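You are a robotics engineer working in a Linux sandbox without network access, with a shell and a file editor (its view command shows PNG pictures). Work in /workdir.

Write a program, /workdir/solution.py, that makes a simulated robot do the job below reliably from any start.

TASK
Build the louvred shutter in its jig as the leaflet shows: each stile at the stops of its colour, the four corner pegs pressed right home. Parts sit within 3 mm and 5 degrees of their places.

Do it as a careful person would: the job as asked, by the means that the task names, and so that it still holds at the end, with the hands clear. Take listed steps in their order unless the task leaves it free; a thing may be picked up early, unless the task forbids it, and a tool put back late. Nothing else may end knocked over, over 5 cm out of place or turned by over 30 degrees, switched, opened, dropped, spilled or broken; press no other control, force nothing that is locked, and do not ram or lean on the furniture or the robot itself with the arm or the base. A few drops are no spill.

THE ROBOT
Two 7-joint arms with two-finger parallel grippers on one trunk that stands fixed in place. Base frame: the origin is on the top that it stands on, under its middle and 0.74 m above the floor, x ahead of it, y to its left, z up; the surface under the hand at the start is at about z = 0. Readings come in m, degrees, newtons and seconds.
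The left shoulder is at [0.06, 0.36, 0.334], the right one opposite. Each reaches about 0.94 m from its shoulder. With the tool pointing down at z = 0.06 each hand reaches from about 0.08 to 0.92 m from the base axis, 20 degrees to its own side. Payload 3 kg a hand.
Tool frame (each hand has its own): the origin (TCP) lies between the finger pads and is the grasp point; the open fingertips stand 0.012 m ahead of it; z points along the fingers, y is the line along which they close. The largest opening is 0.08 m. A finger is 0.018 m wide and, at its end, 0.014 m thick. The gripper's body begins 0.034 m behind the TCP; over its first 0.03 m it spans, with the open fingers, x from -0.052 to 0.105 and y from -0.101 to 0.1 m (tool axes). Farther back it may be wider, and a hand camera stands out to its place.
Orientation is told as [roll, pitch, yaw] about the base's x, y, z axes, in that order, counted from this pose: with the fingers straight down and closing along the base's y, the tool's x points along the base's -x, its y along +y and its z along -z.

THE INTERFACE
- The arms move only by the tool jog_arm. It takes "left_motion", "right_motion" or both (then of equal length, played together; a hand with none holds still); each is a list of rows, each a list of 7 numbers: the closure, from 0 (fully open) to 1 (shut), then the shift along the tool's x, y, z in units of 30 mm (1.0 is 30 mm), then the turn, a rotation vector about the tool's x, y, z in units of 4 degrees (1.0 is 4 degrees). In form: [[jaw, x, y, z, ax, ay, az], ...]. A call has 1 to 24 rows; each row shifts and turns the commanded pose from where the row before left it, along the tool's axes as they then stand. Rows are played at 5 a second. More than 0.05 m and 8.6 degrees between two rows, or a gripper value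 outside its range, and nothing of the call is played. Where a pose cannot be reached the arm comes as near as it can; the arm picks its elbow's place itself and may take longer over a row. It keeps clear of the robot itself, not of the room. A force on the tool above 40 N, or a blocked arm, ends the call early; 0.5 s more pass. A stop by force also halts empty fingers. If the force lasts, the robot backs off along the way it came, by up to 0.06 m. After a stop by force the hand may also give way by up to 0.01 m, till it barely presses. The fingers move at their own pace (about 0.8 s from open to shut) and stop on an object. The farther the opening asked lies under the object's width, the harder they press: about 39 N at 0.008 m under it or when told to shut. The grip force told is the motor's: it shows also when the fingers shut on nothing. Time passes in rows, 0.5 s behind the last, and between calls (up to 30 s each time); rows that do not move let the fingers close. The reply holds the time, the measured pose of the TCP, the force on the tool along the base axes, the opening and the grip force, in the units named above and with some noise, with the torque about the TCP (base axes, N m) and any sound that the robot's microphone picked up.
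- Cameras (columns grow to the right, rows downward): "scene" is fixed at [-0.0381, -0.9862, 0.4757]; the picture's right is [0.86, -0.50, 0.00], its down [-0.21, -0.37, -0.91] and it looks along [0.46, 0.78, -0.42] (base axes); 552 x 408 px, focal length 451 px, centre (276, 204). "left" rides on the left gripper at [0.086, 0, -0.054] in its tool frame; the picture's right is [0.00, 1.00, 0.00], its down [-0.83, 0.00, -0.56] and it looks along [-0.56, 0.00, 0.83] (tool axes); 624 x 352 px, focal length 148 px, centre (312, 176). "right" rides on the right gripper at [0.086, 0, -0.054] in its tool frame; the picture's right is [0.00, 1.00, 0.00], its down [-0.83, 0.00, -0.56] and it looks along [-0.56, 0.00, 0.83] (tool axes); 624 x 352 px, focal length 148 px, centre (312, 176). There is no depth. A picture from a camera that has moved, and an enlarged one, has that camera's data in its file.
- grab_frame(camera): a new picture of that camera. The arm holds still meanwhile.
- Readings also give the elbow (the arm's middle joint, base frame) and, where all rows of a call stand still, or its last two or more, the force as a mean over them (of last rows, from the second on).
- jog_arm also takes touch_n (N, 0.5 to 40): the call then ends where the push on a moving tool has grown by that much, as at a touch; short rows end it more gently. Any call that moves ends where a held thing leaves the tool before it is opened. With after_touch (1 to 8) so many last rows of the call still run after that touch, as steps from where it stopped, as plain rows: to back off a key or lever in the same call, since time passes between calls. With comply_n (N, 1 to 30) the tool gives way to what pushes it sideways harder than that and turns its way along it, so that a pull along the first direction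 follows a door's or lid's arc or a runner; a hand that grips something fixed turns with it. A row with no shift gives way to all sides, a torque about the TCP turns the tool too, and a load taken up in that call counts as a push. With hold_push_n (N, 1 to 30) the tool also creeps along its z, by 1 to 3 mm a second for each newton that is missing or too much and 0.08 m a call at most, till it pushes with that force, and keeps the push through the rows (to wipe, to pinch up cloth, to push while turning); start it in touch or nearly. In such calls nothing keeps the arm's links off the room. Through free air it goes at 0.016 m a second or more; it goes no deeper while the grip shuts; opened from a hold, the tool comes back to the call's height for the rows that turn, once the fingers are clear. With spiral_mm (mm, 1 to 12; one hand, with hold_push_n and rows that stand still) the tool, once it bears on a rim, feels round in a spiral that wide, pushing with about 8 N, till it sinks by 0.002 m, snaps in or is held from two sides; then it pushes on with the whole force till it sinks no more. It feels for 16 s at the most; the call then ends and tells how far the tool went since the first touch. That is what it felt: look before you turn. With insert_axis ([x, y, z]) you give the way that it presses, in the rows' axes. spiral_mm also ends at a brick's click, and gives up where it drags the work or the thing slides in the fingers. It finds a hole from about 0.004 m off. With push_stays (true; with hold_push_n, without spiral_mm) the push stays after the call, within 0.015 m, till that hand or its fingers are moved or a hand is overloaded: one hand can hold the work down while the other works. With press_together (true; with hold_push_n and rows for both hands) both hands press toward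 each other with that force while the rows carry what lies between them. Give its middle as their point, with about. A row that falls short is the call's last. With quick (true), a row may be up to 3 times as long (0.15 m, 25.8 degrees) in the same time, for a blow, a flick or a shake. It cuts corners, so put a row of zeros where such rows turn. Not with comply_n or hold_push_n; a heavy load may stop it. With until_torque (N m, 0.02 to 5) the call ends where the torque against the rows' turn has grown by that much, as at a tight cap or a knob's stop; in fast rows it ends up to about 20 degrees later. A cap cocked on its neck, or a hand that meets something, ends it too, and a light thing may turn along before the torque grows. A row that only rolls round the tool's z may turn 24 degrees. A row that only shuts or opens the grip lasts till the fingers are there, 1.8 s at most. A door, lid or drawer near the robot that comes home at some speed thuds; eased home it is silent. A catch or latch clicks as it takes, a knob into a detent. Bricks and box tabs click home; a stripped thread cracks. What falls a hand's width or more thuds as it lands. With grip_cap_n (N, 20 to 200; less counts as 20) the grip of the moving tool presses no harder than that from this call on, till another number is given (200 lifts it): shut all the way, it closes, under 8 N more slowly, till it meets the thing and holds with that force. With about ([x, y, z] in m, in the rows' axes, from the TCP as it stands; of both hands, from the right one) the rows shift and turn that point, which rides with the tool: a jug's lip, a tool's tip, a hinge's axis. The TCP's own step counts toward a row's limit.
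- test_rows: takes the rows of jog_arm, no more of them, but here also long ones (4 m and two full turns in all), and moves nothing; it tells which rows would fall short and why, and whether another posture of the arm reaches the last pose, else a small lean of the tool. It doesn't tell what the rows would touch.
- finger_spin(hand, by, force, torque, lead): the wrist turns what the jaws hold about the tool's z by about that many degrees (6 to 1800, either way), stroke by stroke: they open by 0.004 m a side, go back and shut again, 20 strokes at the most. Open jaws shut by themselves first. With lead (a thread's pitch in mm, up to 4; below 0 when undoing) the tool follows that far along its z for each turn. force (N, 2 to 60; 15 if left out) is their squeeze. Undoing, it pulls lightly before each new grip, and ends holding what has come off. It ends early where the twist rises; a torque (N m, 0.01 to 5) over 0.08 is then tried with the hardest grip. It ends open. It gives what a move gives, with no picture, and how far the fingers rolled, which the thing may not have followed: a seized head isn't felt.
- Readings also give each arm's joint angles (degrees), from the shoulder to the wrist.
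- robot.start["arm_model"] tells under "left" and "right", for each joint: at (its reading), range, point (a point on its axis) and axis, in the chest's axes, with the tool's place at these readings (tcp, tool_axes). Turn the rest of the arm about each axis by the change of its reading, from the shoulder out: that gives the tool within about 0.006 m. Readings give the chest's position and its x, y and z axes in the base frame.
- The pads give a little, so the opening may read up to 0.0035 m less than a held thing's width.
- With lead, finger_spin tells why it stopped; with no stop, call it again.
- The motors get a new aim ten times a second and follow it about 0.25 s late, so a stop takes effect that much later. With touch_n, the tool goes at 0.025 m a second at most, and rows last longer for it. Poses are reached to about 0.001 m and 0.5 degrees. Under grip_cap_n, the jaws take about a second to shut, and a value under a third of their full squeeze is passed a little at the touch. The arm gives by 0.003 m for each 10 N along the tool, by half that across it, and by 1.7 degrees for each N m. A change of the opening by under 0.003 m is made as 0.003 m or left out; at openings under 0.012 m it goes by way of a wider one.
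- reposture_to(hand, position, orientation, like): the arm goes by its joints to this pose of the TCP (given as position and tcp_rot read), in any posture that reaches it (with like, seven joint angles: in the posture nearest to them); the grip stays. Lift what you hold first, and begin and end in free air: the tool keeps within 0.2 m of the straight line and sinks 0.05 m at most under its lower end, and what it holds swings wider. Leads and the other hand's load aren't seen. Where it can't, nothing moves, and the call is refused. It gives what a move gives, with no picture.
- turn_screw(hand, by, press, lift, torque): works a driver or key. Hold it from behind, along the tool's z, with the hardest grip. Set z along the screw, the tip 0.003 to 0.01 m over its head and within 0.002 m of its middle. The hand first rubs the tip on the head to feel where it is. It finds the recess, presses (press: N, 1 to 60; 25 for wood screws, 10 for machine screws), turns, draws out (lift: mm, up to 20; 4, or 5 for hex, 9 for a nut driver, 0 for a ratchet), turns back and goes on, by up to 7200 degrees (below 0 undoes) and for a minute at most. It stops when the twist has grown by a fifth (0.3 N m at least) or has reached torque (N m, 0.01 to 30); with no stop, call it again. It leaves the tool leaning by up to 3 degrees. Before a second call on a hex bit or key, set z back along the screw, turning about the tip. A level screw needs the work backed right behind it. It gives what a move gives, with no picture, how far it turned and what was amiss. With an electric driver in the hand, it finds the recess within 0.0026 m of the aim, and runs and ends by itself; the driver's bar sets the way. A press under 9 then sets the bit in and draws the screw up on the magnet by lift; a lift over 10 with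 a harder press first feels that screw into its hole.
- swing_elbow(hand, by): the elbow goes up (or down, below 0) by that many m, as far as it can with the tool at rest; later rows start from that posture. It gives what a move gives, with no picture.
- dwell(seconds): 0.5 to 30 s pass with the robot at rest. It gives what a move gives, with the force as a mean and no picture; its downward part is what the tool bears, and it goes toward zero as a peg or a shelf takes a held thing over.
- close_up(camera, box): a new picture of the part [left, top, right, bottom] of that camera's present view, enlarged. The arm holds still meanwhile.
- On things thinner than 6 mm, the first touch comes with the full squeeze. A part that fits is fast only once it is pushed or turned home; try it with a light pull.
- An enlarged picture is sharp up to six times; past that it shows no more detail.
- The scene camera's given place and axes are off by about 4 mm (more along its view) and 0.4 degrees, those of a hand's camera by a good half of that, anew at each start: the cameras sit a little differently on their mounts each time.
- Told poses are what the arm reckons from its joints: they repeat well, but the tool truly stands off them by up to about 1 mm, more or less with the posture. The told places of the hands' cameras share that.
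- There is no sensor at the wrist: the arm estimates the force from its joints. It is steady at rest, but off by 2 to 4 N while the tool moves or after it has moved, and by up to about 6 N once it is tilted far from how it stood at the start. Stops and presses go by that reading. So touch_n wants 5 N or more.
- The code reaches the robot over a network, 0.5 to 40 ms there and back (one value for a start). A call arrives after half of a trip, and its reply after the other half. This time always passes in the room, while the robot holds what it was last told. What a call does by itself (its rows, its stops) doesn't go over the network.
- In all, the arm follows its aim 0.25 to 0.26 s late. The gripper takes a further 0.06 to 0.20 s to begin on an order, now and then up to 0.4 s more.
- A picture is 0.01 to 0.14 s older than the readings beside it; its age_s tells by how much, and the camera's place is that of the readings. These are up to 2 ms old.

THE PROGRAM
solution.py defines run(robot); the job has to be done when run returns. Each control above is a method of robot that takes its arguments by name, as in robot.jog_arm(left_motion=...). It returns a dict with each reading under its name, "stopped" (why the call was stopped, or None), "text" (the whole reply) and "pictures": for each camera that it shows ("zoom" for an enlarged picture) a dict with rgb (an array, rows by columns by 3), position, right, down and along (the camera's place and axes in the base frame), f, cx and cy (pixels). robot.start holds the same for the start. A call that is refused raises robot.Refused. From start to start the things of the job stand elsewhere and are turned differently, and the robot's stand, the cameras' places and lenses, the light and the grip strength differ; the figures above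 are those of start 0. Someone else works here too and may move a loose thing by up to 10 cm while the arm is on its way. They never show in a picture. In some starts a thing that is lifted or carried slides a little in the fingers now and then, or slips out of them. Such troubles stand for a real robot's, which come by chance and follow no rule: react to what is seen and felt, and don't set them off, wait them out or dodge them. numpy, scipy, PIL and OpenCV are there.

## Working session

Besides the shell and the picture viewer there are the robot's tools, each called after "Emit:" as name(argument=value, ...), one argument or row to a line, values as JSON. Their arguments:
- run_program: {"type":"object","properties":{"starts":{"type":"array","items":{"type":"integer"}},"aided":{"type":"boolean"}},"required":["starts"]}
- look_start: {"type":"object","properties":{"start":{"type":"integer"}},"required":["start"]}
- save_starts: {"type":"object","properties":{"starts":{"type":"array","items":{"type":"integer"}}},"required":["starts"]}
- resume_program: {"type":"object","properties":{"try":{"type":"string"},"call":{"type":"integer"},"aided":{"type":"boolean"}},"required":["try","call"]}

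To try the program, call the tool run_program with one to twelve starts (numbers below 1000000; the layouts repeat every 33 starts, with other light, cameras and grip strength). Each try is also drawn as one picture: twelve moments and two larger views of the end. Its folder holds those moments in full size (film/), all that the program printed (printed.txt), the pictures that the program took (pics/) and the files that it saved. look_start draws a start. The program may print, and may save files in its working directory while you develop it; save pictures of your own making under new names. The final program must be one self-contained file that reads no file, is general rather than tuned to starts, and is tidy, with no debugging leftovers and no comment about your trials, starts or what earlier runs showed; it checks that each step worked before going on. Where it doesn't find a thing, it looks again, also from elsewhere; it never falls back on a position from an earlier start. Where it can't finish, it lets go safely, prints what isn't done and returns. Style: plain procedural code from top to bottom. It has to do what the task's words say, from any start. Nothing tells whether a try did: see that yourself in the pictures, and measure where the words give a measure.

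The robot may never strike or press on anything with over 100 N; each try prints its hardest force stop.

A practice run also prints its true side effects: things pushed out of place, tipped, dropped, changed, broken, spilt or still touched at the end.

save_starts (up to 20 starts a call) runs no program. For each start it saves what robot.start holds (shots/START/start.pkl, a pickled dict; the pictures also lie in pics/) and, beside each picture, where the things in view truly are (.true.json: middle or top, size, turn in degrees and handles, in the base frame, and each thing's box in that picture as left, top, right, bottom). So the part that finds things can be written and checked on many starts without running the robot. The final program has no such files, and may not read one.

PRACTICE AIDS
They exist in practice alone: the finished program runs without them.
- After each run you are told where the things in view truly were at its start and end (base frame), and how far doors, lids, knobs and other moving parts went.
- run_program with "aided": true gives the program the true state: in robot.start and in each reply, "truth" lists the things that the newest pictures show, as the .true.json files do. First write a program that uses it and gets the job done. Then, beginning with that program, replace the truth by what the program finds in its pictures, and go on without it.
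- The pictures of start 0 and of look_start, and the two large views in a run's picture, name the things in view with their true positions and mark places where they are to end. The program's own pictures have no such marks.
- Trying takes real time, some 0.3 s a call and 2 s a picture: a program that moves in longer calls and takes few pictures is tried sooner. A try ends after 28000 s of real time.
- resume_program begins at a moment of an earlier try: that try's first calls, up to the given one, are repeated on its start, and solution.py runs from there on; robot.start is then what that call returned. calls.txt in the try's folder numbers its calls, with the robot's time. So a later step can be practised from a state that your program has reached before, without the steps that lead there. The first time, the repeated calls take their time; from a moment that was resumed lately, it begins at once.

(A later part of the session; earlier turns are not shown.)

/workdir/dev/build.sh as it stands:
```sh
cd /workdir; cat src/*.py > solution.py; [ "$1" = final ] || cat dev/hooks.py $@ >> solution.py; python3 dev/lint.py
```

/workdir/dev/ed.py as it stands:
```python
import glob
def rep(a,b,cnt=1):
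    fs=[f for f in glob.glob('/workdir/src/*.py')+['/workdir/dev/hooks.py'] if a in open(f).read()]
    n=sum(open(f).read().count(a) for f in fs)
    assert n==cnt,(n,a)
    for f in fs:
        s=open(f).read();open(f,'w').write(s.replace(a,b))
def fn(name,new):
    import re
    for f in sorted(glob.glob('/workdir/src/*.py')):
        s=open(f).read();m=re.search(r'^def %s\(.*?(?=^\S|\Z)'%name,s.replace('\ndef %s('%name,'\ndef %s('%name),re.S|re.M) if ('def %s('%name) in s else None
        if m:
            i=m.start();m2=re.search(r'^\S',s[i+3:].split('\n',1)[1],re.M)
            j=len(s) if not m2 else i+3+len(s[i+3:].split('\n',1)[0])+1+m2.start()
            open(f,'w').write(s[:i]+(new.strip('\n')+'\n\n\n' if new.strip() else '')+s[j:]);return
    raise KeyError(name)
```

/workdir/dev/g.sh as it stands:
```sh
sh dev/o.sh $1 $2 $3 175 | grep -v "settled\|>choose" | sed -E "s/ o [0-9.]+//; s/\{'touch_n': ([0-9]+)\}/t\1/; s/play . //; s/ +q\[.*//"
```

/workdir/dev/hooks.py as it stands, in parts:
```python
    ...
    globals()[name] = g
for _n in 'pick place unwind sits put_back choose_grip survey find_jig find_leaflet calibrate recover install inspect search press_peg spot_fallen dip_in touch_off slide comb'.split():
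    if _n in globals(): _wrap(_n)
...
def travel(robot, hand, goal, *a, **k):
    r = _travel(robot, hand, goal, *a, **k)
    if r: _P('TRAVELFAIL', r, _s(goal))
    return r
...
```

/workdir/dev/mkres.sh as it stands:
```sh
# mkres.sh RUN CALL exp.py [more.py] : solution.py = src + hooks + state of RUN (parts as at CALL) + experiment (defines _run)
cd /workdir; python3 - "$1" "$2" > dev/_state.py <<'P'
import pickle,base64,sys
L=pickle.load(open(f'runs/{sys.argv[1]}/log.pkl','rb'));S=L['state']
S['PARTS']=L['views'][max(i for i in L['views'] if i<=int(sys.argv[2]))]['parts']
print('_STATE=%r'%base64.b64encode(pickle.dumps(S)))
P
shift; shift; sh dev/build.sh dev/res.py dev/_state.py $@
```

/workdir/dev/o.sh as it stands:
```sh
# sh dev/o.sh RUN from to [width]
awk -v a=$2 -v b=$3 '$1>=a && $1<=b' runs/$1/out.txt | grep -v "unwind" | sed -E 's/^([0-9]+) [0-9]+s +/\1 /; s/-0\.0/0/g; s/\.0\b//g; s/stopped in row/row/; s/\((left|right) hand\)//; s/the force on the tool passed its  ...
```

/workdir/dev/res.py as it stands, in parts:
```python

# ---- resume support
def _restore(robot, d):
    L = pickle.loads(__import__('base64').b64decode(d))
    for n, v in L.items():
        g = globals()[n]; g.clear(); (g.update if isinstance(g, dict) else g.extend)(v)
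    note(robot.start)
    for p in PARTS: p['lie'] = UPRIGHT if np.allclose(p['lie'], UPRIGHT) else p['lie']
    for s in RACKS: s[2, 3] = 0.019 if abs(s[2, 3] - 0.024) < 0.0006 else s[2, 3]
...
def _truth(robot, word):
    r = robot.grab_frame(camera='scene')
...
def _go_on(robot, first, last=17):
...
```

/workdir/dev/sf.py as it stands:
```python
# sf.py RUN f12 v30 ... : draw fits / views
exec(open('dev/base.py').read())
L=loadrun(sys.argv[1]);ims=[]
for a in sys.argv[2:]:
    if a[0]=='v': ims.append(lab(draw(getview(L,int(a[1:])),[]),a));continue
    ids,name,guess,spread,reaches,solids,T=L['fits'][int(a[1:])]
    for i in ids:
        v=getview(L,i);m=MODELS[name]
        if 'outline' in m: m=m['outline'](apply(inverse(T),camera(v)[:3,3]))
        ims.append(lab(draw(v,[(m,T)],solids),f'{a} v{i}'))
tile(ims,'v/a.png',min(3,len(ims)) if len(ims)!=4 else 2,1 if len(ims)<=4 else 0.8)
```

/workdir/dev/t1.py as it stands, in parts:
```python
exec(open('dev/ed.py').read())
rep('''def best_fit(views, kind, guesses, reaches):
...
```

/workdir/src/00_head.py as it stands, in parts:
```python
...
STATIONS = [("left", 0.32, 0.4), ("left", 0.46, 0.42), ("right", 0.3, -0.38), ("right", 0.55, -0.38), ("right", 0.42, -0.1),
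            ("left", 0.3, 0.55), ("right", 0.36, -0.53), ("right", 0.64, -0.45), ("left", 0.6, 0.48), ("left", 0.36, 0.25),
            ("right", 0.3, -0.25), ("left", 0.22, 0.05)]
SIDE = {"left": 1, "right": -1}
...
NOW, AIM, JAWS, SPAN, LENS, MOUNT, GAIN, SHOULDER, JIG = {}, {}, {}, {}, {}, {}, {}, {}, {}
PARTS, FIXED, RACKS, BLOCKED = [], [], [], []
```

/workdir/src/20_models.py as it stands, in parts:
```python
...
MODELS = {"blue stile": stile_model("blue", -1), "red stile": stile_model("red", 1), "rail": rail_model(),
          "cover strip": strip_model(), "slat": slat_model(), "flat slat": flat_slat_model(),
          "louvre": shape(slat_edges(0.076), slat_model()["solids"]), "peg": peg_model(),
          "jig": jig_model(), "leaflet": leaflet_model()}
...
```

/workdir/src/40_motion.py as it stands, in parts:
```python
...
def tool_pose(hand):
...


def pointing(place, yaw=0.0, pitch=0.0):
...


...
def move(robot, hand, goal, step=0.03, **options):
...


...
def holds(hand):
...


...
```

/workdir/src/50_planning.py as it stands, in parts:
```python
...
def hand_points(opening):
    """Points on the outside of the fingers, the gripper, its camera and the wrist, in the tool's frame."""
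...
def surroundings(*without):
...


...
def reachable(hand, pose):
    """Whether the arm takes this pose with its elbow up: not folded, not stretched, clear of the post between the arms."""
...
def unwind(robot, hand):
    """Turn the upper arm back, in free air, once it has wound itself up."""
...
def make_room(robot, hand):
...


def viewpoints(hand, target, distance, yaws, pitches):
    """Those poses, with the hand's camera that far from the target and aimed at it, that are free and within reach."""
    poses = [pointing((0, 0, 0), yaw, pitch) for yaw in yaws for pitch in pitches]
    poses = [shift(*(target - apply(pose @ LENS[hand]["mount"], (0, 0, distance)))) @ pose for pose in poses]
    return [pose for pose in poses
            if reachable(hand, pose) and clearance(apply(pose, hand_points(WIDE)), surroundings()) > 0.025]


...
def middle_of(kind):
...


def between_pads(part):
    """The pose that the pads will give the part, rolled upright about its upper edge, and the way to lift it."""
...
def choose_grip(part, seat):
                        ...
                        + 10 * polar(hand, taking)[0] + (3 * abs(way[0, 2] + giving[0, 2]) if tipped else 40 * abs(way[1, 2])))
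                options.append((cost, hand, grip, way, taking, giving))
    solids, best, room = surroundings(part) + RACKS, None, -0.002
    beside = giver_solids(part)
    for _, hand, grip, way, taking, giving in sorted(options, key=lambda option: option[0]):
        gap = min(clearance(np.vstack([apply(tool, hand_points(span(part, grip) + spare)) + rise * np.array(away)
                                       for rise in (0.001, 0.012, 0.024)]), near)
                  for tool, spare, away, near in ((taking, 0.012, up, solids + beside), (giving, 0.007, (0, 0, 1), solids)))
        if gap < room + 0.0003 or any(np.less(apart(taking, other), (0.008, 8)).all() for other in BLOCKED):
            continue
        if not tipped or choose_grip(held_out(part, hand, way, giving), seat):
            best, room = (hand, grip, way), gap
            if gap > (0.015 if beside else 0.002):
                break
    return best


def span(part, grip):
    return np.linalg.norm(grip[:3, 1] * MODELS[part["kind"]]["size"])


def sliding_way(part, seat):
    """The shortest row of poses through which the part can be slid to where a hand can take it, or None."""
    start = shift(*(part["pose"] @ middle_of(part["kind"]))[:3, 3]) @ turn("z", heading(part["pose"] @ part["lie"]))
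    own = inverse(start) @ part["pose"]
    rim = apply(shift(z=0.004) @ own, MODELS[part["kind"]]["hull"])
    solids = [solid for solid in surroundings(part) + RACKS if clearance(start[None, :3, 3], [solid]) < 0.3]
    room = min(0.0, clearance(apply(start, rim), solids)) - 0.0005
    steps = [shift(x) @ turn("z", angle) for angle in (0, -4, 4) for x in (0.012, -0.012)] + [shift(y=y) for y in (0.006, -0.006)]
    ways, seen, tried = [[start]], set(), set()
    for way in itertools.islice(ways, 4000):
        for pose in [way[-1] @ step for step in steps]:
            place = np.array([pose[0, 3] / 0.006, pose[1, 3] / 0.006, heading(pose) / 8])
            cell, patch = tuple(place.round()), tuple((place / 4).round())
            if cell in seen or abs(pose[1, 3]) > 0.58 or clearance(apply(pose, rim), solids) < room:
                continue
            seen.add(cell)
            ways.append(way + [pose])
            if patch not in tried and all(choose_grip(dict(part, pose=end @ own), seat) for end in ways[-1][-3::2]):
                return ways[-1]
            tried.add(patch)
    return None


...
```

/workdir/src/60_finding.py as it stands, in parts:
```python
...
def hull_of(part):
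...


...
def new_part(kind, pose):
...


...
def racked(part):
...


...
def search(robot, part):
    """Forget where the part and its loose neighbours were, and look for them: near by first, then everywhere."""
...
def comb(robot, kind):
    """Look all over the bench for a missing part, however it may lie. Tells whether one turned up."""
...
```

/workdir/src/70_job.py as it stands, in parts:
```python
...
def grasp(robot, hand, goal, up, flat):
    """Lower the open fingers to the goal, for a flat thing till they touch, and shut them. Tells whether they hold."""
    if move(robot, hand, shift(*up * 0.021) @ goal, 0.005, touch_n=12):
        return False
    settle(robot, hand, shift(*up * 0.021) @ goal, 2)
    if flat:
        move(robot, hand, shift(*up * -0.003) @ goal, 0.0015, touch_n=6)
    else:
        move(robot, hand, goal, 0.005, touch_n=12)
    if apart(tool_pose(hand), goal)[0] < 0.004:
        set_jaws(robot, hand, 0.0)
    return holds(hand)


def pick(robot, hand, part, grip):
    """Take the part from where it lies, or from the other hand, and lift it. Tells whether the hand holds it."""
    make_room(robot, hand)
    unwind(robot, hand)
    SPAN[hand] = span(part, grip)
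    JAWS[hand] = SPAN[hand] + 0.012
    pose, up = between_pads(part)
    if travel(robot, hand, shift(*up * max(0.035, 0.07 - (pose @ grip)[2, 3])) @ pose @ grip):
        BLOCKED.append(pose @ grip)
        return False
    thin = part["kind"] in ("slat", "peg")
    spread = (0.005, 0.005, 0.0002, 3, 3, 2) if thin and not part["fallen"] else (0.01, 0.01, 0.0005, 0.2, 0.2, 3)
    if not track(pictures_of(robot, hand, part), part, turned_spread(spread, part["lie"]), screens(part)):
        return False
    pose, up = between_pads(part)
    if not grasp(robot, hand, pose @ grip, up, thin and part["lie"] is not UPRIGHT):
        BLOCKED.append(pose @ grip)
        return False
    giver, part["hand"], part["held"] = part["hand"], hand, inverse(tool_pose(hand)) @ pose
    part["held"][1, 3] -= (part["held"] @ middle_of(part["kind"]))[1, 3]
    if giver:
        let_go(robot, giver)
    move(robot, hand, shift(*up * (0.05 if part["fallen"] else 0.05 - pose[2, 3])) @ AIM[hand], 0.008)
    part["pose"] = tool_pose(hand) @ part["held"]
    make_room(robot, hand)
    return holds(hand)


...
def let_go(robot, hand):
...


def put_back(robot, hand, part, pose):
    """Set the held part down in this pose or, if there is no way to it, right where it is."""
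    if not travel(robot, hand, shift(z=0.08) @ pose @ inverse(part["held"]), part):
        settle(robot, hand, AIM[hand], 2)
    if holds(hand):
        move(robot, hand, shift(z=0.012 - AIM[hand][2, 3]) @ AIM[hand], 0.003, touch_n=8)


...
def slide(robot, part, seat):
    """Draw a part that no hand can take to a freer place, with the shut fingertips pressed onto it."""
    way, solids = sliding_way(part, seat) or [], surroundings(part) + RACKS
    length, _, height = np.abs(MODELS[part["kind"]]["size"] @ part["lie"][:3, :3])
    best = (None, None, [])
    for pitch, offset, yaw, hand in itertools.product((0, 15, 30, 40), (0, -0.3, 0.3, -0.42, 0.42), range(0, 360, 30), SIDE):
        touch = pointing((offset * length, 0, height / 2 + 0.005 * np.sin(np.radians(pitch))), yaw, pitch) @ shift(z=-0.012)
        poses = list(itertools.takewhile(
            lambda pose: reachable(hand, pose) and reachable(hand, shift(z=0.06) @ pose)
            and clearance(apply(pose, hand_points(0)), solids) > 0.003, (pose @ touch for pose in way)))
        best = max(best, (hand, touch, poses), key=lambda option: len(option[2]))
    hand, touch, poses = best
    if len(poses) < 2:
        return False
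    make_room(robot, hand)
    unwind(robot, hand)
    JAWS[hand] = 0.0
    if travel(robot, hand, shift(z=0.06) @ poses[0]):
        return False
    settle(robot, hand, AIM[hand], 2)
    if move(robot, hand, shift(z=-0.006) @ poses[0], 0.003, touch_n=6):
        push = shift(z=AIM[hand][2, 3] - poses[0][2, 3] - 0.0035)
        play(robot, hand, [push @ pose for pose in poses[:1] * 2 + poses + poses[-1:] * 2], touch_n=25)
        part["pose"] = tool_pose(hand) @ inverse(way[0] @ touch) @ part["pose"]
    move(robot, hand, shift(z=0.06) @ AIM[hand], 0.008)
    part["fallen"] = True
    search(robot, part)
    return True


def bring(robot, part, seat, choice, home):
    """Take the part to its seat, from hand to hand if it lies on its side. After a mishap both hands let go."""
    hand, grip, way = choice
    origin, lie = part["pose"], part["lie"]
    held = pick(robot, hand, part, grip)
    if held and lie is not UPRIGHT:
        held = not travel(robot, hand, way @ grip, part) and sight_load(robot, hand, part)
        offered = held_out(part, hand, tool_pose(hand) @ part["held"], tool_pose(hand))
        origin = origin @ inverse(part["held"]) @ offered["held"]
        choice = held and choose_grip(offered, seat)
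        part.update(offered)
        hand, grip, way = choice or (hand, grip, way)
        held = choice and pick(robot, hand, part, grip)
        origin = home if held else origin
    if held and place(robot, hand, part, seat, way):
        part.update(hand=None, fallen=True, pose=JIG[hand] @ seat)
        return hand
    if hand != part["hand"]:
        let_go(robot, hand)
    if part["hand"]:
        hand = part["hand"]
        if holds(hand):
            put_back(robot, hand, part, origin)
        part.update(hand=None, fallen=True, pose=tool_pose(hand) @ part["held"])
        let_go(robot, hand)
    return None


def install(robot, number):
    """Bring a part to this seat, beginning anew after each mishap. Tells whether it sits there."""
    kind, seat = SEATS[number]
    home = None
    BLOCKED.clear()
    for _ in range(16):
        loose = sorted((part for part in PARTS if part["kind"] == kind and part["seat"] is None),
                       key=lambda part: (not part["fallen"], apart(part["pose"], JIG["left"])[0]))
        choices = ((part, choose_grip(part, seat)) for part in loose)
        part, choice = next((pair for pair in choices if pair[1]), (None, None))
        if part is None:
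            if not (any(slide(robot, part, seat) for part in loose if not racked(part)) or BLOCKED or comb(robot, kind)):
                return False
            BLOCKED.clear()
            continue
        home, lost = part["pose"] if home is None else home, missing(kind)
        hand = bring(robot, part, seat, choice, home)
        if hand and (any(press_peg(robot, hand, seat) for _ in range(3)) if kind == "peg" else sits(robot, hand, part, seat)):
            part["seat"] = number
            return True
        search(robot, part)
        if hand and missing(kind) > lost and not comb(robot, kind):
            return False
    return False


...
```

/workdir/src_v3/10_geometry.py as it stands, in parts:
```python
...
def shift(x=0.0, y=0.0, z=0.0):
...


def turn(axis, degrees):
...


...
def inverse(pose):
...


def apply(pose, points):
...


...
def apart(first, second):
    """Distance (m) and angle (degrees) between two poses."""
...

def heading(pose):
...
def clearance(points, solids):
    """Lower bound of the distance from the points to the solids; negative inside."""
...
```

View /workdir/runs/024_start9/film.png

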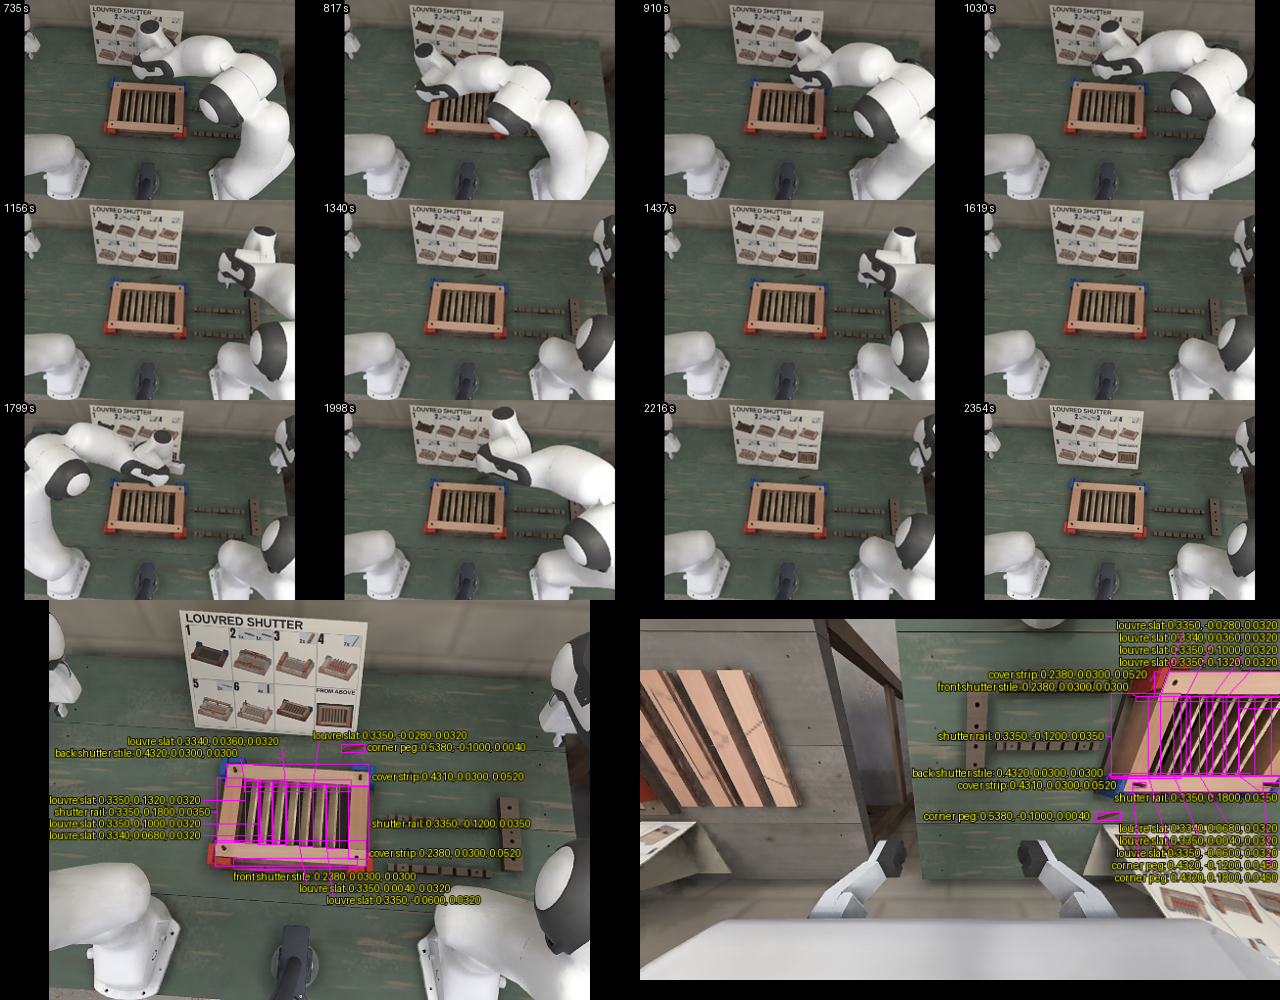

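```bash
cd /workdir && cat > dev/t8.py <<'E'
import glob,re
n=0
for f in sorted(glob.glob('runs/0*/out.txt')):
    t=open(f).read()
    if 'forced' in t or '>install  0' not in t: continue
    n+=1;out=[];last=''
    L=t.split('\n')
    for i,l in enumerate(L):
        m=re.search(r'>(pick|place) +(\w+) ([a-z ]+)\[',l)
        if m: last=m.group(1)+' '+m.group(3);t0=int(l.split()[1][:-1])
        if 'left the tool' in l and 'TRAVELFAIL' not in l:
            s=next((x for x in L[i:i+30] if '>search' in x),'')
            m=re.search(r'\[(\S+) (\S+) (\S+)',s)
            out.append(f"{last}@{l.split()[0]} {m.groups() if m else ''}")
    if out: print(f[5:-8],out)
print(n)
E
python3 dev/t8.py
```

```text
010_start0 ["place slat@698 ('293.8', '-241.5', '0.0')"]
011_start0 ["pick peg@490 ('309.9', '-485.1', '4.0')"]
013_start0 ["pick slat@235 ('290.1', '-280.5', '8.2')"]
014_start14 ["pick red stile@128 ('369.8', '345.1', '-0.4')", "pick rail@171 ('434.5', '-339.8', '-0.6')"]
014_start16 ["place blue stile@93 ('381.2', '221.9', '0.0')", "place cover strip@422 ('351.1', '399.4', '0.0')"]
014_start29 ["place blue stile@125 ('299.4', '252.9', '0.0')"]
019_start17 ["place slat@253 ('316.5', '-238.7', '94.6')", "pick slat@470 ('340.4', '-221.2', '137.7')", "pick slat@626 ('289.8', '-314.4', '49.9')"]
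019_start19 ["place peg@477 ('392.2', '-347.2', '74.9')"]
019_start6 ["place rail@232 ('500.2', '-329.1', '97.4')", "place slat@413 ('363.6', '-190.7', '94.7')"]
020_start17 ["pick rail@180 ('617.6', '-307.8', '40.5')"]
020_start9 ["place slat@918 ('355.1', '-111.8', '95.2')"]
021_start9 ["place peg@479 ('510.0', '20.3', '73.6')"]
022_start15 ["place cover strip@416 ('424.9', '447.9', '57.0')"]
022_start9 ["pick rail@204 ('611.7', '-285.7', '29.2')", "pick cover strip@423 ('369.8', '414.9', '25.5')"]
39
```

```bash
cd /workdir && python3 - <<'E'
exec(open('dev/ed.py').read())
rep('''def bring(robot, part, seat, choice, home):''','''def fish_out(robot, part, seat):
    """Pinch a peg that lies in a tight place by its ends, or aslant, and lay it down where there is room."""
    frame, solids = part["pose"] @ middle_of("peg") @ part["lie"], surroundings(part) + RACKS
    options = []
    for slant, aside, pitch, hand in itertools.product(range(0, 360, 10), (0, -0.005, 0.005), (0, 8, 16, 26, -8), SIDE):
        tool = pointing(frame[:3, 3], heading(frame) + slant) @ shift(aside, 0, -0.009) @ turn("y", pitch)
        opening = 0.02 + 0.06 * abs(np.sin(np.radians(slant)))
        gap = min(clearance(apply(shift(z=rise) @ tool, hand_points(opening)), solids) for rise in (0.002, 0.02, 0.04))
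        if gap > -0.001 and all(reachable(hand, shift(z=rise) @ tool) for rise in (0, 0.08)) and not blocked(tool):
            cost = abs(slant % 180 - 90) / 40 + abs(pitch) / 30 + abs(aside) / 0.01 - min(gap, 0.005) / 0.002
            options.append((cost, hand, tool, opening))
    if not options:
        return False
    _, hand, tool, opening = min(options, key=lambda option: option[0])
    BLOCKED.append(tool)
    make_room(robot, hand)
    unwind(robot, hand)
    JAWS[hand] = opening
    if travel(robot, hand, shift(z=0.07) @ tool):
        return False
    grasp(robot, hand, tool, np.eye(3)[2], True)
    move(robot, hand, shift(z=0.08) @ tool, 0.008)
    if not JAWS[hand] and NOW[hand + "_opening"] > 0.004:
        places = [(x, y, 0.013) for side, x, y in STATIONS[:5] if side == hand]
        down = pointing(max(places, key=lambda place: clearance(np.array([place]), solids)))
        if not travel(robot, hand, shift(z=0.08) @ down):
            move(robot, hand, down, 0.003, touch_n=6)
        part["pose"] = tool_pose(hand) @ inverse(tool) @ part["pose"]
    let_go(robot, hand)
    search(robot, part)
    return True


def bring(robot, part, seat, choice, home):''')
rep('''            if not (any(slide(robot, part, seat) for part in loose if not racked(part)) or BLOCKED or comb(robot, kind)):
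                return False
''','''            freed = any(fish_out(robot, part) if kind == "peg" else slide(robot, part, seat)
                        for part in loose if not racked(part))
            if not (freed or BLOCKED or comb(robot, kind)):
                return False
''')
rep('''def fish_out(robot, part, seat):''','''def fish_out(robot, part):''')
rep('''                return False
            BLOCKED.clear()
            continue''','''                return False
            if not freed:
                BLOCKED.clear()
            continue''')
rep('''        if gap < room + 0.0003 or any(np.less(apart(taking, other), (0.008, 8)).all() for other in BLOCKED):''','''        if gap < room + 0.0003 or blocked(taking):''')
rep('''def span(part, grip):''','''def blocked(tool):
    """Whether a grip in about this pose has already failed."""
    return any(np.less(apart(tool, other), (0.008, 8)).all() for other in BLOCKED)


def span(part, grip):''')
rep("touch_off slide comb'","touch_off slide comb fish_out'")
E
cat > dev/e1.py <<'E'
def _run(robot):
    _restore(robot, _STATE)
    search(robot, dict(new_part('peg', shift(0.51,0.0203,0.0736)), fallen=True))
    for p in PARTS:
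        if p['kind']=='peg' and not p['fallen']: p['seat']=16
    _go_on(robot, 13, 14)
E
sh dev/mkres.sh 021_start9 485 dev/e1.py
```

```text
undefined [] unused []
```

Emit:
resume_program(
  try="021_start9",
  call=481,
)

```text
start 9: the program ran to its end; ended at 1015 s after 111 calls; force stops 0; side effects: none; picture: runs/025_start9/film.png
truly, at the start (base frame, m): front shutter stile middle [0.395, 0.354, 0.018], turned -2.0 degrees; cover strip middle [0.37, 0.415, 0.005], turned 0.0 degrees; shutter rail middle [0.42, -0.301, 0.023], turned -4.0 degrees; back shutter stile middle [0.332, 0.275, 0.018], turned -4.0 degrees; cover strip middle [0.346, 0.508, 0.005], turned 9.0 degrees; shutter rail middle [0.612, -0.286, 0.023], turned -24.0 degrees; louvre slat middle [0.29, -0.213, 0.023], turned -90.0 degrees; louvre slat middle [0.29, -0.247, 0.023], turned -90.0 degrees; louvre slat middle [0.29, -0.281, 0.023], turned -90.0 degrees; louvre slat middle [0.29, -0.315, 0.023], turned -90.0 degrees; louvre slat middle [0.29, -0.349, 0.023], turned -90.0 degrees; louvre slat middle [0.29, -0.383, 0.023], turned -90.0 degrees; louvre slat middle [0.29, -0.417, 0.023], turned -90.0 degrees; corner peg middle [0.267, -0.485, 0.034], turned -90.0 degrees; corner peg middle [0.309, -0.485, 0.034], turned -90.0 degrees; corner peg middle [0.351, -0.485, 0.034], turned -90.0 degrees
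truly, at the end (base frame, m): front shutter stile middle [0.238, 0.03, 0.03], turned -90.0 degrees; cover strip middle [0.432, 0.03, 0.052], turned -90.0 degrees; shutter rail middle [0.335, 0.18, 0.035], turned 90.0 degrees; back shutter stile middle [0.432, 0.03, 0.03], turned -90.0 degrees; cover strip middle [0.238, 0.03, 0.052], turned -90.0 degrees; shutter rail middle [0.335, -0.12, 0.035], turned -90.0 degrees; louvre slat middle [0.335, 0.132, 0.032], turned -90.0 degrees; louvre slat middle [0.335, 0.1, 0.032], turned -90.0 degrees; louvre slat middle [0.334, 0.068, 0.032], turned -90.0 degrees; louvre slat middle [0.334, 0.036, 0.032], turned -90.0 degrees; louvre slat middle [0.335, 0.004, 0.032], turned -90.0 degrees; louvre slat middle [0.335, -0.028, 0.032], turned -90.0 degrees; louvre slat middle [0.335, -0.06, 0.032], turned -90.0 degrees; corner peg middle [0.267, -0.485, 0.034], turned -90.0 degrees; corner peg middle [0.309, -0.485, 0.034], turned -90.0 degrees; corner peg middle [0.433, 0.18, 0.045], turned 67.0 degrees
```

```bash
cd /workdir && sh dev/g.sh 025_start9 13 42 | cut -c1-150 | head -40; sh dev/g.sh 020_start9 914 922; grep ">install" runs/020_start9/out.txt | tail -3
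```

```text
13 fit#1 BEST of 12 [9, 11, 13, 2] <peg[513.1 0.7 4.1 -92.5 -89.6 23.9],0.8305>
13 <spot_fallen None
13 <search None
13 >install  13
13 <choose_grip None
13 >fish_out  peg[513.1 0.7 4.1 -92.5 -89.6 23.9]
14 22 [420 -520 320 0 15 0] err (0.1 0.4 -1.1 0.3 0 0) F [-1.2, -0.7, -2.1]
15 21 [502.2 28.7 83.1 0 0 11.4] err (-0.4 -0.1 -0.1 0.2 0.1 -0.4) F [2.6, 1.9, 0.3]
16 14 [502.2 28.7 34.1 0 0 11.4] err (-0.9 -0.2 0.2 0.2 0.1 -0.4) F [3, 1.4, 1] t12  
20 20 [502.2 28.7 10.1 0 0 11.4] err (-0.3 -0.2 2.3 0 -0.1 0.1) F [1.7, 0.8, 3] t6  
21 4 [502.2 28.7 10.1 0 0 11.4] err (0.2 -0.6 2.6 0 0 0.2) F [3, -1.3, 3.7]   
22 15 [502.2 28.7 93.1 0 0 11.4] err (0 0.2 -0.4 -0.2 0 0.2) F [1.4, 0.3, 0]
22 TRAVELFAIL no free way [320 400 93 0 0 0]
23 4 [502.2 28.7 93.1 0 0 11.4] err (0 0.2 -0.5 -0.2 0 0.2) F [1.6, 0.4, -0.1]   
24 9 [502.2 28.7 133.1 0 0 11.4] err (-0.5 0.5 -0.4 -0.2 0 0.2) F [2.9, -1.4, 0]   
24 >search  peg[513.3 1 83.8 -114.1 -89.5 45.7]
24 >spot_fallen  right peg 0.5133 0.0010
25 20 [420 520 320 0 15 0] err (-2.7 1 -2.5 -0.1 -0.3 0.3) F [1.8, 0, 1.7]
26 23 [475 67.7 247.4 0 6 -60] err (0.3 0.6 -0.1 0.2 0.2 0.1) F [0, -0.2, 0]
28 16 [446.6 -37.3 247.4 0 6 30] err (0.3 0.7 -0.1 0.2 0 -0.1) F [-0.5, -1, 0.9]
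30 16 [551.5 -65.7 247.4 0 6 120] err (-0.1 0.5 -0.2 0 0.1 0.1) F [1.4, 0.2, 0.5]
31 fit#2 BEST of 8 [27, 29, 31] <peg[491.4 56.1 4.6 -108.2 -89.7 -140.7],0.7317>
33 28 [491.3 47.8 130.6 0 6 -60] err (0 0.7 0.5 0.1 0.2 0.1) F [-1.4, -0.3, -0.2]
35 16 [482.6 17.1 130.6 0 6 30] err (-0.1 0.9 0.3 0.2 0.1 -0.1) F [-1.6, 0.6, -0.4]
37 16 [513.3 8.5 130.6 0 6 120] err (-0.4 0.5 0.4 0 0.2 -0.2) F [-0.2, 0, -1.1]
38 fit#3 BEST of 12 [34, 36, 38, 27] <peg[514.4 -3.3 4.2 -97.1 -89.1 28.6],0.7755>
38 <spot_fallen None
38 <search None
38 <fish_out True
38 <choose_grip None
38 >fish_out  peg[514.4 -3.3 4.2 -97.1 -89.1 28.6]
39 22 [420 -520 320 0 15 0] err (0.5 0.1 -1.2 0.4 0.1 0.3) F [0.6, 1.3, -0.6]
40 21 [503.4 24.7 83.1 0 0 1.5] err (-0.2 -0.2 -0.4 -0.2 0.1 0.2) F [3.8, 1.3, 0.3]
41 14 [503.4 24.7 34.1 0 0 1.5] err (-0.2 -0.3 -0.2 -0.2 0.1 0.2) F [3.2, 1.3, 0] t12  
915 9 [289.9 -382.8 41.6 0 22 0.3] err (0.5 -0.8 -0.3 -0.2 0.1 0.3) F [-0.6, -1.6, -0.5] t12  
916 4 [289.9 -382.8 41.6 0 22 0.3] err (0.5 -0.8 -0.2 -0.2 0 0.3) F [-0.5, -1.7, -0.2]   
917 10 [289.9 -382.8 83.5 0 22 0.3] err (0.1 -0.8 -0.4 -0.2 0 0.3) F [-0.9, -0.3, -1.4]   
917 <pick True
917 >place  right slat[289.5 -383.7 49.8 0 0 0.3] [0 -49.3 20.1 35 0 0] [0 0 0 0 0 0]
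918 24 [336 -55.8 97.6 22.3 20.3 8.7] err (19.4 -65.8 29.4 -3.9 -0.4 0.2) F [-1.7, -0.8, -1.9]  row 17 : the held thing left the tool
918 TRAVELFAIL row 17 : the held thing left the tool; the commanded pose is now the measured one [336 -55.8 97.6 22.3 20.3 8.7]
918 <place False
919 4 [355.4 -121.6 127 18.2 20.5 7.5] err (0.2 -0.1 0 0.1 0 0) F [-1.5, -1.2, -2]   
920 9 [370.2 -132.2 162.6 18.2 20.5 7.5] err (-0.2 -0.2 -0.3 0.1 0 0) F [-2.3, -0.5, 0.2]   
920 >search  slat[355.1 -111.8 95.2 17.2 -0.4 0.5]
920 >spot_fallen  right slat 0.3551 -0.1118
922 36 [393.6 -45.5 247.5 0 6 -120] err (-0.2 0.7 0.5 -0.1 -0.2 -0.1) F [-0.7, -0.1, -1.2]
884 1433s  >install  8
907 1471s  >install  9
998 1650s  >install  10
```

```bash
cd /workdir && python3 - <<'E'
exec(open('dev/ed.py').read())
rep('''        places = [(x, y, 0.013) for side, x, y in STATIONS[:5] if side == hand]
        down = pointing(max(places, key=lambda place: clearance(np.array([place]), solids)))
        if not travel(robot, hand, shift(z=0.08) @ down):
            move(robot, hand, down, 0.003, touch_n=6)
''','''        places = np.array([[(x, y * SIDE[hand], 0.09)] for x in (0.46, 0.56) for y in (0.3, 0.42)])
        travel(robot, hand, pointing(*max(places, key=lambda place: clearance(place, solids))))
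        move(robot, hand, shift(z=0.013 - AIM[hand][2, 3]) @ AIM[hand], 0.003, touch_n=6)
''')
E
cat > dev/e1.py <<'E'
def _run(robot):
    _restore(robot, _STATE)
    search(robot, dict(new_part('slat', shift(0.355,-0.112,0.095)), fallen=True))
    for p in PARTS:
        if p['kind']=='slat' and not p['fallen'] and p['seat'] is None: p['seat']=16
    _go_on(robot, 9, 10)
E
sh dev/mkres.sh 020_start9 924 dev/e1.py
```

```text
undefined [] unused []
```

Emit:
resume_program(
  try="020_start9",
  call=920,
)

```text
start 9: the program ran to its end; ended at 1542 s after 16 calls; force stops 0; side effects: none; picture: runs/026_start9/film.png
truly, at the start (base frame, m): front shutter stile middle [0.395, 0.354, 0.018], turned -2.0 degrees; cover strip middle [0.37, 0.415, 0.005], turned 0.0 degrees; shutter rail middle [0.42, -0.301, 0.023], turned -4.0 degrees; back shutter stile middle [0.332, 0.275, 0.018], turned -4.0 degrees; cover strip middle [0.346, 0.508, 0.005], turned 9.0 degrees; shutter rail middle [0.612, -0.286, 0.023], turned -24.0 degrees; louvre slat middle [0.29, -0.213, 0.023], turned -90.0 degrees; louvre slat middle [0.29, -0.247, 0.023], turned -90.0 degrees; louvre slat middle [0.29, -0.281, 0.023], turned -90.0 degrees; louvre slat middle [0.29, -0.315, 0.023], turned -90.0 degrees; louvre slat middle [0.29, -0.349, 0.023], turned -90.0 degrees; louvre slat middle [0.29, -0.383, 0.023], turned -90.0 degrees; louvre slat middle [0.29, -0.417, 0.023], turned -90.0 degrees; corner peg middle [0.267, -0.485, 0.034], turned -90.0 degrees; corner peg middle [0.309, -0.485, 0.034], turned -90.0 degrees; corner peg middle [0.351, -0.485, 0.034], turned -90.0 degrees
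truly, at the end (base frame, m): front shutter stile middle [0.238, 0.03, 0.03], turned -90.0 degrees; cover strip middle [0.37, 0.415, 0.005], turned 0.0 degrees; shutter rail middle [0.335, 0.18, 0.035], turned 90.0 degrees; back shutter stile middle [0.432, 0.03, 0.03], turned -90.0 degrees; cover strip middle [0.346, 0.508, 0.005], turned 9.0 degrees; shutter rail middle [0.335, -0.119, 0.035], turned -90.0 degrees; louvre slat middle [0.335, 0.132, 0.032], turned -90.0 degrees; louvre slat middle [0.335, 0.1, 0.032], turned -90.0 degrees; louvre slat middle [0.336, 0.068, 0.032], turned 90.0 degrees; louvre slat middle [0.335, 0.036, 0.032], turned -90.0 degrees; louvre slat middle [0.335, 0.004, 0.032], turned -90.0 degrees; louvre slat middle [0.353, -0.155, 0.043], turned -90.0 degrees; louvre slat middle [0.29, -0.417, 0.023], turned -90.0 degrees; corner peg middle [0.267, -0.485, 0.034], turned -90.0 degrees; corner peg middle [0.309, -0.485, 0.034], turned -90.0 degrees; corner peg middle [0.351, -0.485, 0.034], turned -90.0 degrees
```

```bash
cd /workdir && sh dev/g.sh 026_start9 1 42 | cut -c1-150 | head -40; python3 dev/sf.py 026_start9 f1
```

```text
2 36 [393.6 -45.7 247.5 0 6 -120] err (0.4 0.6 0.3 0 -0.2 0.1) F [-0.9, -0.1, -1.6]
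5 36 [278.3 -111.8 247.5 0 6 0] err (1 0.6 0.6 -0.2 -0.3 0.1) F [1.2, -1, -0.2]
7 20 [393.2 -178.6 247.5 0 6 120] err (0.8 0.3 0.3 -0.1 0.2 0) F [-0.8, -1.1, -0.5]
8 fit#0 BEST of 8 [3, 6, 8] <slat[361.1 -163.4 33 43.5 20.9 -161],0.9483>
10 28 [335.7 -119.8 198.9 0 6 -60] err (0.9 0.6 0.3 -0.4 0.1 0.2) F [0.5, -0.9, -0.9]
12 16 [322.2 -168.7 198.9 0 6 30] err (1 0 0.2 -0.1 -0.3 0) F [-1.2, 0.2, -0.7]
14 16 [371 -182.2 198.9 0 6 120] err (1.1 -0.1 0.4 0 0 0.1) F [-1.3, 0.1, 0.7]
15 fit#1 BEST of 12 [11, 13, 15, 3] <slat[360.5 -163.1 32.1 43.2 21.4 -160.8],0.6687>
15 <spot_fallen None
15 <search None
15 >install  9
15 <choose_grip None
15 >comb  slat
15 >survey  <<left,0.3200,0.4000>,<left,0.4600,0.4200>,<right,0.3000,-0.3800>,<right,0.5500,-0.3800>,<right,0.4200,-0.1000>,<left,0.3000,0.5500>>
15 <survey None
15 <comb False
15 <install False
16 20 [420 -520 320 0 15 0] err (0.6 0.1 1.5 -0.1 0 -0.1) F [-1.3, 0.2, 0.3]
16 JIG left [335.1 30.2 -0.1 0.1 0 -0.3] [0.6 -1.5 -3.8 0 -0.2 0.3]
16 JIG right [335.2 30.4 -0.2 0.1 -0.1 0.3] [-1.3 0.1 -2.3 -0.2 0.2 -0.2]
16 END cpu 7
```

View /workdir/v/a.png

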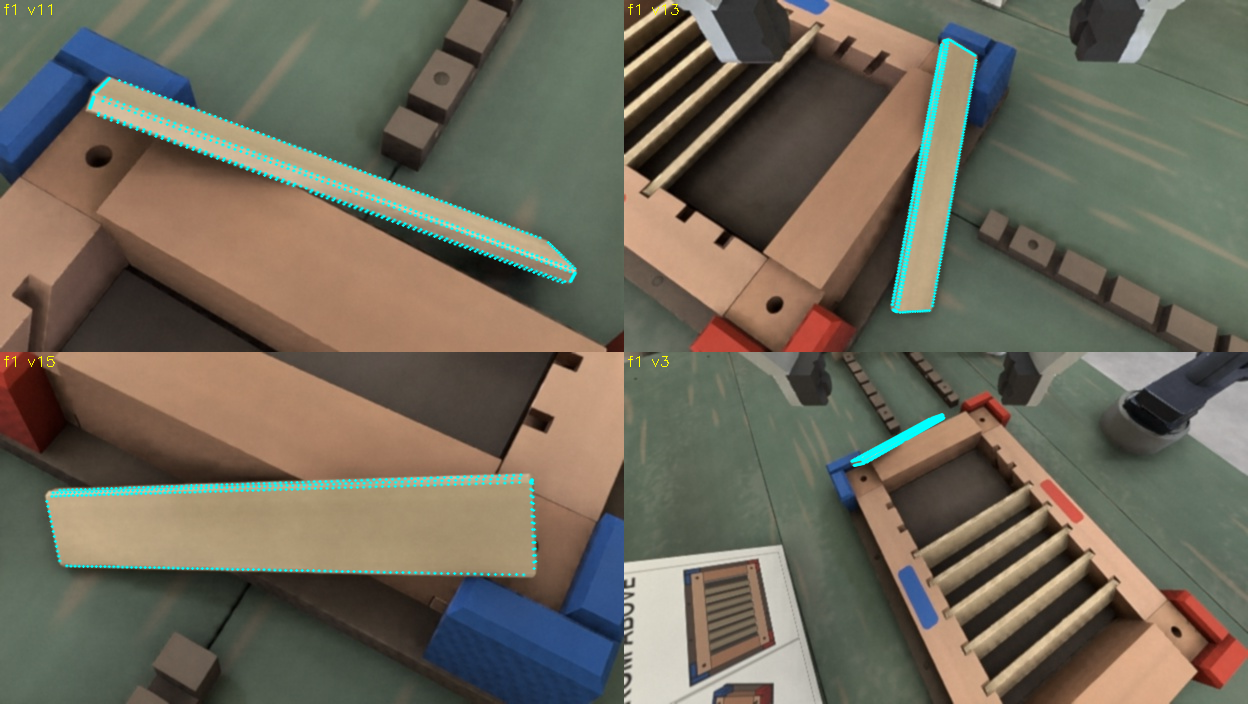

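```bash
cd /workdir && python3 - <<'E'
exec(open('dev/ed.py').read())
fn('fish_out','''def fish_out(robot, part):
    """Pinch a part that lies awkwardly in any way that fits, and lay it down where there is room."""
    choice = choose_pinch(part)
    if not choice:
        return False
    hand, tool, up, pitch, opening = choice
    BLOCKED.append(tool)
    if approach(robot, hand, shift(*up * 0.07) @ tool, opening):
        grasp(robot, hand, tool, up, True)
        stuck = move(robot, hand, shift(*up * 0.08) @ tool, 0.005, touch_n=15)
        if not stuck and not JAWS[hand] and NOW[hand + "_opening"] > 0.002:
            part["held"], solids = inverse(tool) @ part["pose"], surroundings(part) + RACKS
            spots = [pointing((x, y * SIDE[hand], 0.02), 0, pitch) @ part["held"] for x in (0.46, 0.56) for y in (0.28, 0.42)]
            put_back(robot, hand, part, max(spots, key=lambda pose: clearance(hull_of(dict(part, pose=pose)), solids)))
            part["pose"] = tool_pose(hand) @ part["held"]
        let_go(robot, hand)
        search(robot, part)
    return True
''')
rep('''def sliding_way(part, seat):''','''def choose_pinch(part):
    """Any way to get hold of a fallen part: hand, tool's pose, way up, tool's pitch and opening; or None.

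    The pads turn what lies aslant between them into line; a peg may also be held by its ends.
    """
    kind, solids = part["kind"], surroundings(part) + RACKS
    size = np.abs(MODELS[kind]["size"] @ part["lie"][:3, :3])
    if kind == "peg":
        ways = [(abs(slant - 90) / 40 + 100 * abs(x), turn("z", slant) @ shift(x))
                for slant in range(0, 180, 10) for x in (0, -0.005, 0.005)]
    else:
        ways = [(abs(roll) / 20 + 4 * abs(share), turn("x", roll) @ shift(share * size[0]))
                for roll in range(-75, 76, 15) for share in (0, -0.15, 0.15, -0.3, 0.3, -0.43, 0.43)]
    options = []
    for (cost, way), yaw, pitch, hand in itertools.product(ways, (0, 180), (0, 8, 16, 26, -8, -20), SIDE):
        frame = part["pose"] @ middle_of(kind) @ part["lie"] @ way
        tool, up = frame @ pointing((0, 0, 0.01), yaw, pitch), frame[:3, 2]
        opening = size @ np.abs(way[:3, 1]) + 0.012
        if all(reachable(hand, shift(*up * rise) @ tool) for rise in (0, 0.08)) and not blocked(tool):
            points = np.vstack([apply(tool, hand_points(opening)) + rise * up for rise in (0.002, 0.014, 0.026)])
            gap = min(clearance(points, solids), 0.005)
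            if min(gap, points[:, 2].min()) > -0.001:
                options.append((cost + abs(pitch) / 30 - 500 * gap, hand, tool, up, pitch, opening))
    return min(options, key=lambda option: option[0])[1:] if options else None


def sliding_way(part, seat):''')
rep('''def viewpoints(hand''','''def approach(robot, hand, goal, opening):
    """Bring the empty hand to the goal, with the other one out of the way. Tells whether it got there."""
    make_room(robot, hand)
    unwind(robot, hand)
    JAWS[hand] = opening
    return not travel(robot, hand, goal)


def viewpoints(hand''')
rep('''    make_room(robot, hand)
    unwind(robot, hand)
    SPAN[hand] = span(part, grip)
    JAWS[hand] = SPAN[hand] + 0.012
    pose, up = between_pads(part)
    if travel(robot, hand, shift(*up * max(0.035, 0.07 - (pose @ grip)[2, 3])) @ pose @ grip):
''','''    SPAN[hand] = span(part, grip)
    pose, up = between_pads(part)
    above = shift(*up * max(0.035, 0.07 - (pose @ grip)[2, 3])) @ pose @ grip
    if not approach(robot, hand, above, SPAN[hand] + 0.012):
''')
rep('''    make_room(robot, hand)
    unwind(robot, hand)
    JAWS[hand] = 0.0
    if travel(robot, hand, shift(z=0.06) @ poses[0]):
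        return False
''','''    if not approach(robot, hand, shift(z=0.06) @ poses[0], 0.0):
        return False
''')
rep('''    if len(poses) < 2:
        return False
    if not approach(''','''    if len(poses) < 2 or not approach(''')
rep('''    unwind(robot, hand)
    JAWS[hand] = 0.0
    if travel(robot, hand, shift(z=0.04) @ home):
''','''    if not approach(robot, hand, shift(z=0.04) @ home, 0.0):
''')
rep('''    if holds(hand):
        move(robot, hand, shift(z=0.012 - AIM[hand][2, 3])''','''    if NOW[hand + "_opening"] > 0.002:
        move(robot, hand, shift(z=0.012 - AIM[hand][2, 3])''')
rep('''            freed = any(fish_out(robot, part) if kind == "peg" else slide(robot, part, seat)
                        for part in loose if not racked(part))
            if not (freed or BLOCKED or comb(robot, kind)):
                return False
            if not freed:
                BLOCKED.clear()
            continue''','''            if not any(set_free(robot, part, seat) for part in loose):
                if not (BLOCKED or comb(robot, kind)):
                    return False
                BLOCKED.clear()
            continue''')
rep('''def bring(robot, part, seat, choice, home):''','''def set_free(robot, part, seat):
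    """Try to move a part that can't be taken as it lies. Tells whether there was a way to try."""
    if part["fallen"] and fish_out(robot, part):
        return True
    return part["kind"] != "peg" and not racked(part) and slide(robot, part, seat)


def bring(robot, part, seat, choice, home):''')
E
sh dev/mkres.sh 020_start9 924 dev/e1.py
```

```text
undefined [] unused []
```

Emit:
resume_program(
  try="020_start9",
  call=920,
)

```text
start 9: the program ran to its end; ended at 2356 s after 304 calls; force stops 1, the hardest at 50 N; side effects: none; picture: runs/027_start9/film.png
truly, at the start (base frame, m): front shutter stile middle [0.395, 0.354, 0.018], turned -2.0 degrees; cover strip middle [0.37, 0.415, 0.005], turned 0.0 degrees; shutter rail middle [0.42, -0.301, 0.023], turned -4.0 degrees; back shutter stile middle [0.332, 0.275, 0.018], turned -4.0 degrees; cover strip middle [0.346, 0.508, 0.005], turned 9.0 degrees; shutter rail middle [0.612, -0.286, 0.023], turned -24.0 degrees; louvre slat middle [0.29, -0.213, 0.023], turned -90.0 degrees; louvre slat middle [0.29, -0.247, 0.023], turned -90.0 degrees; louvre slat middle [0.29, -0.281, 0.023], turned -90.0 degrees; louvre slat middle [0.29, -0.315, 0.023], turned -90.0 degrees; louvre slat middle [0.29, -0.349, 0.023], turned -90.0 degrees; louvre slat middle [0.29, -0.383, 0.023], turned -90.0 degrees; louvre slat middle [0.29, -0.417, 0.023], turned -90.0 degrees; corner peg middle [0.267, -0.485, 0.034], turned -90.0 degrees; corner peg middle [0.309, -0.485, 0.034], turned -90.0 degrees; corner peg middle [0.351, -0.485, 0.034], turned -90.0 degrees
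truly, at the end (base frame, m): front shutter stile middle [0.238, 0.03, 0.03], turned -90.0 degrees; cover strip middle [0.37, 0.415, 0.005], turned 0.0 degrees; shutter rail middle [0.335, 0.18, 0.035], turned 90.0 degrees; back shutter stile middle [0.432, 0.03, 0.03], turned -90.0 degrees; cover strip middle [0.346, 0.508, 0.005], turned 9.0 degrees; shutter rail middle [0.335, -0.12, 0.035], turned -90.0 degrees; louvre slat middle [0.335, 0.132, 0.032], turned -90.0 degrees; louvre slat middle [0.335, 0.1, 0.032], turned -90.0 degrees; louvre slat middle [0.336, 0.068, 0.032], turned 90.0 degrees; louvre slat middle [0.335, 0.036, 0.032], turned -90.0 degrees; louvre slat middle [0.335, 0.004, 0.032], turned -90.0 degrees; louvre slat middle [0.335, -0.028, 0.032], turned -90.0 degrees; louvre slat middle [0.29, -0.417, 0.023], turned -90.0 degrees; corner peg middle [0.267, -0.485, 0.034], turned -90.0 degrees; corner peg middle [0.309, -0.485, 0.034], turned -90.0 degrees; corner peg middle [0.351, -0.485, 0.034], turned -90.0 degrees
```

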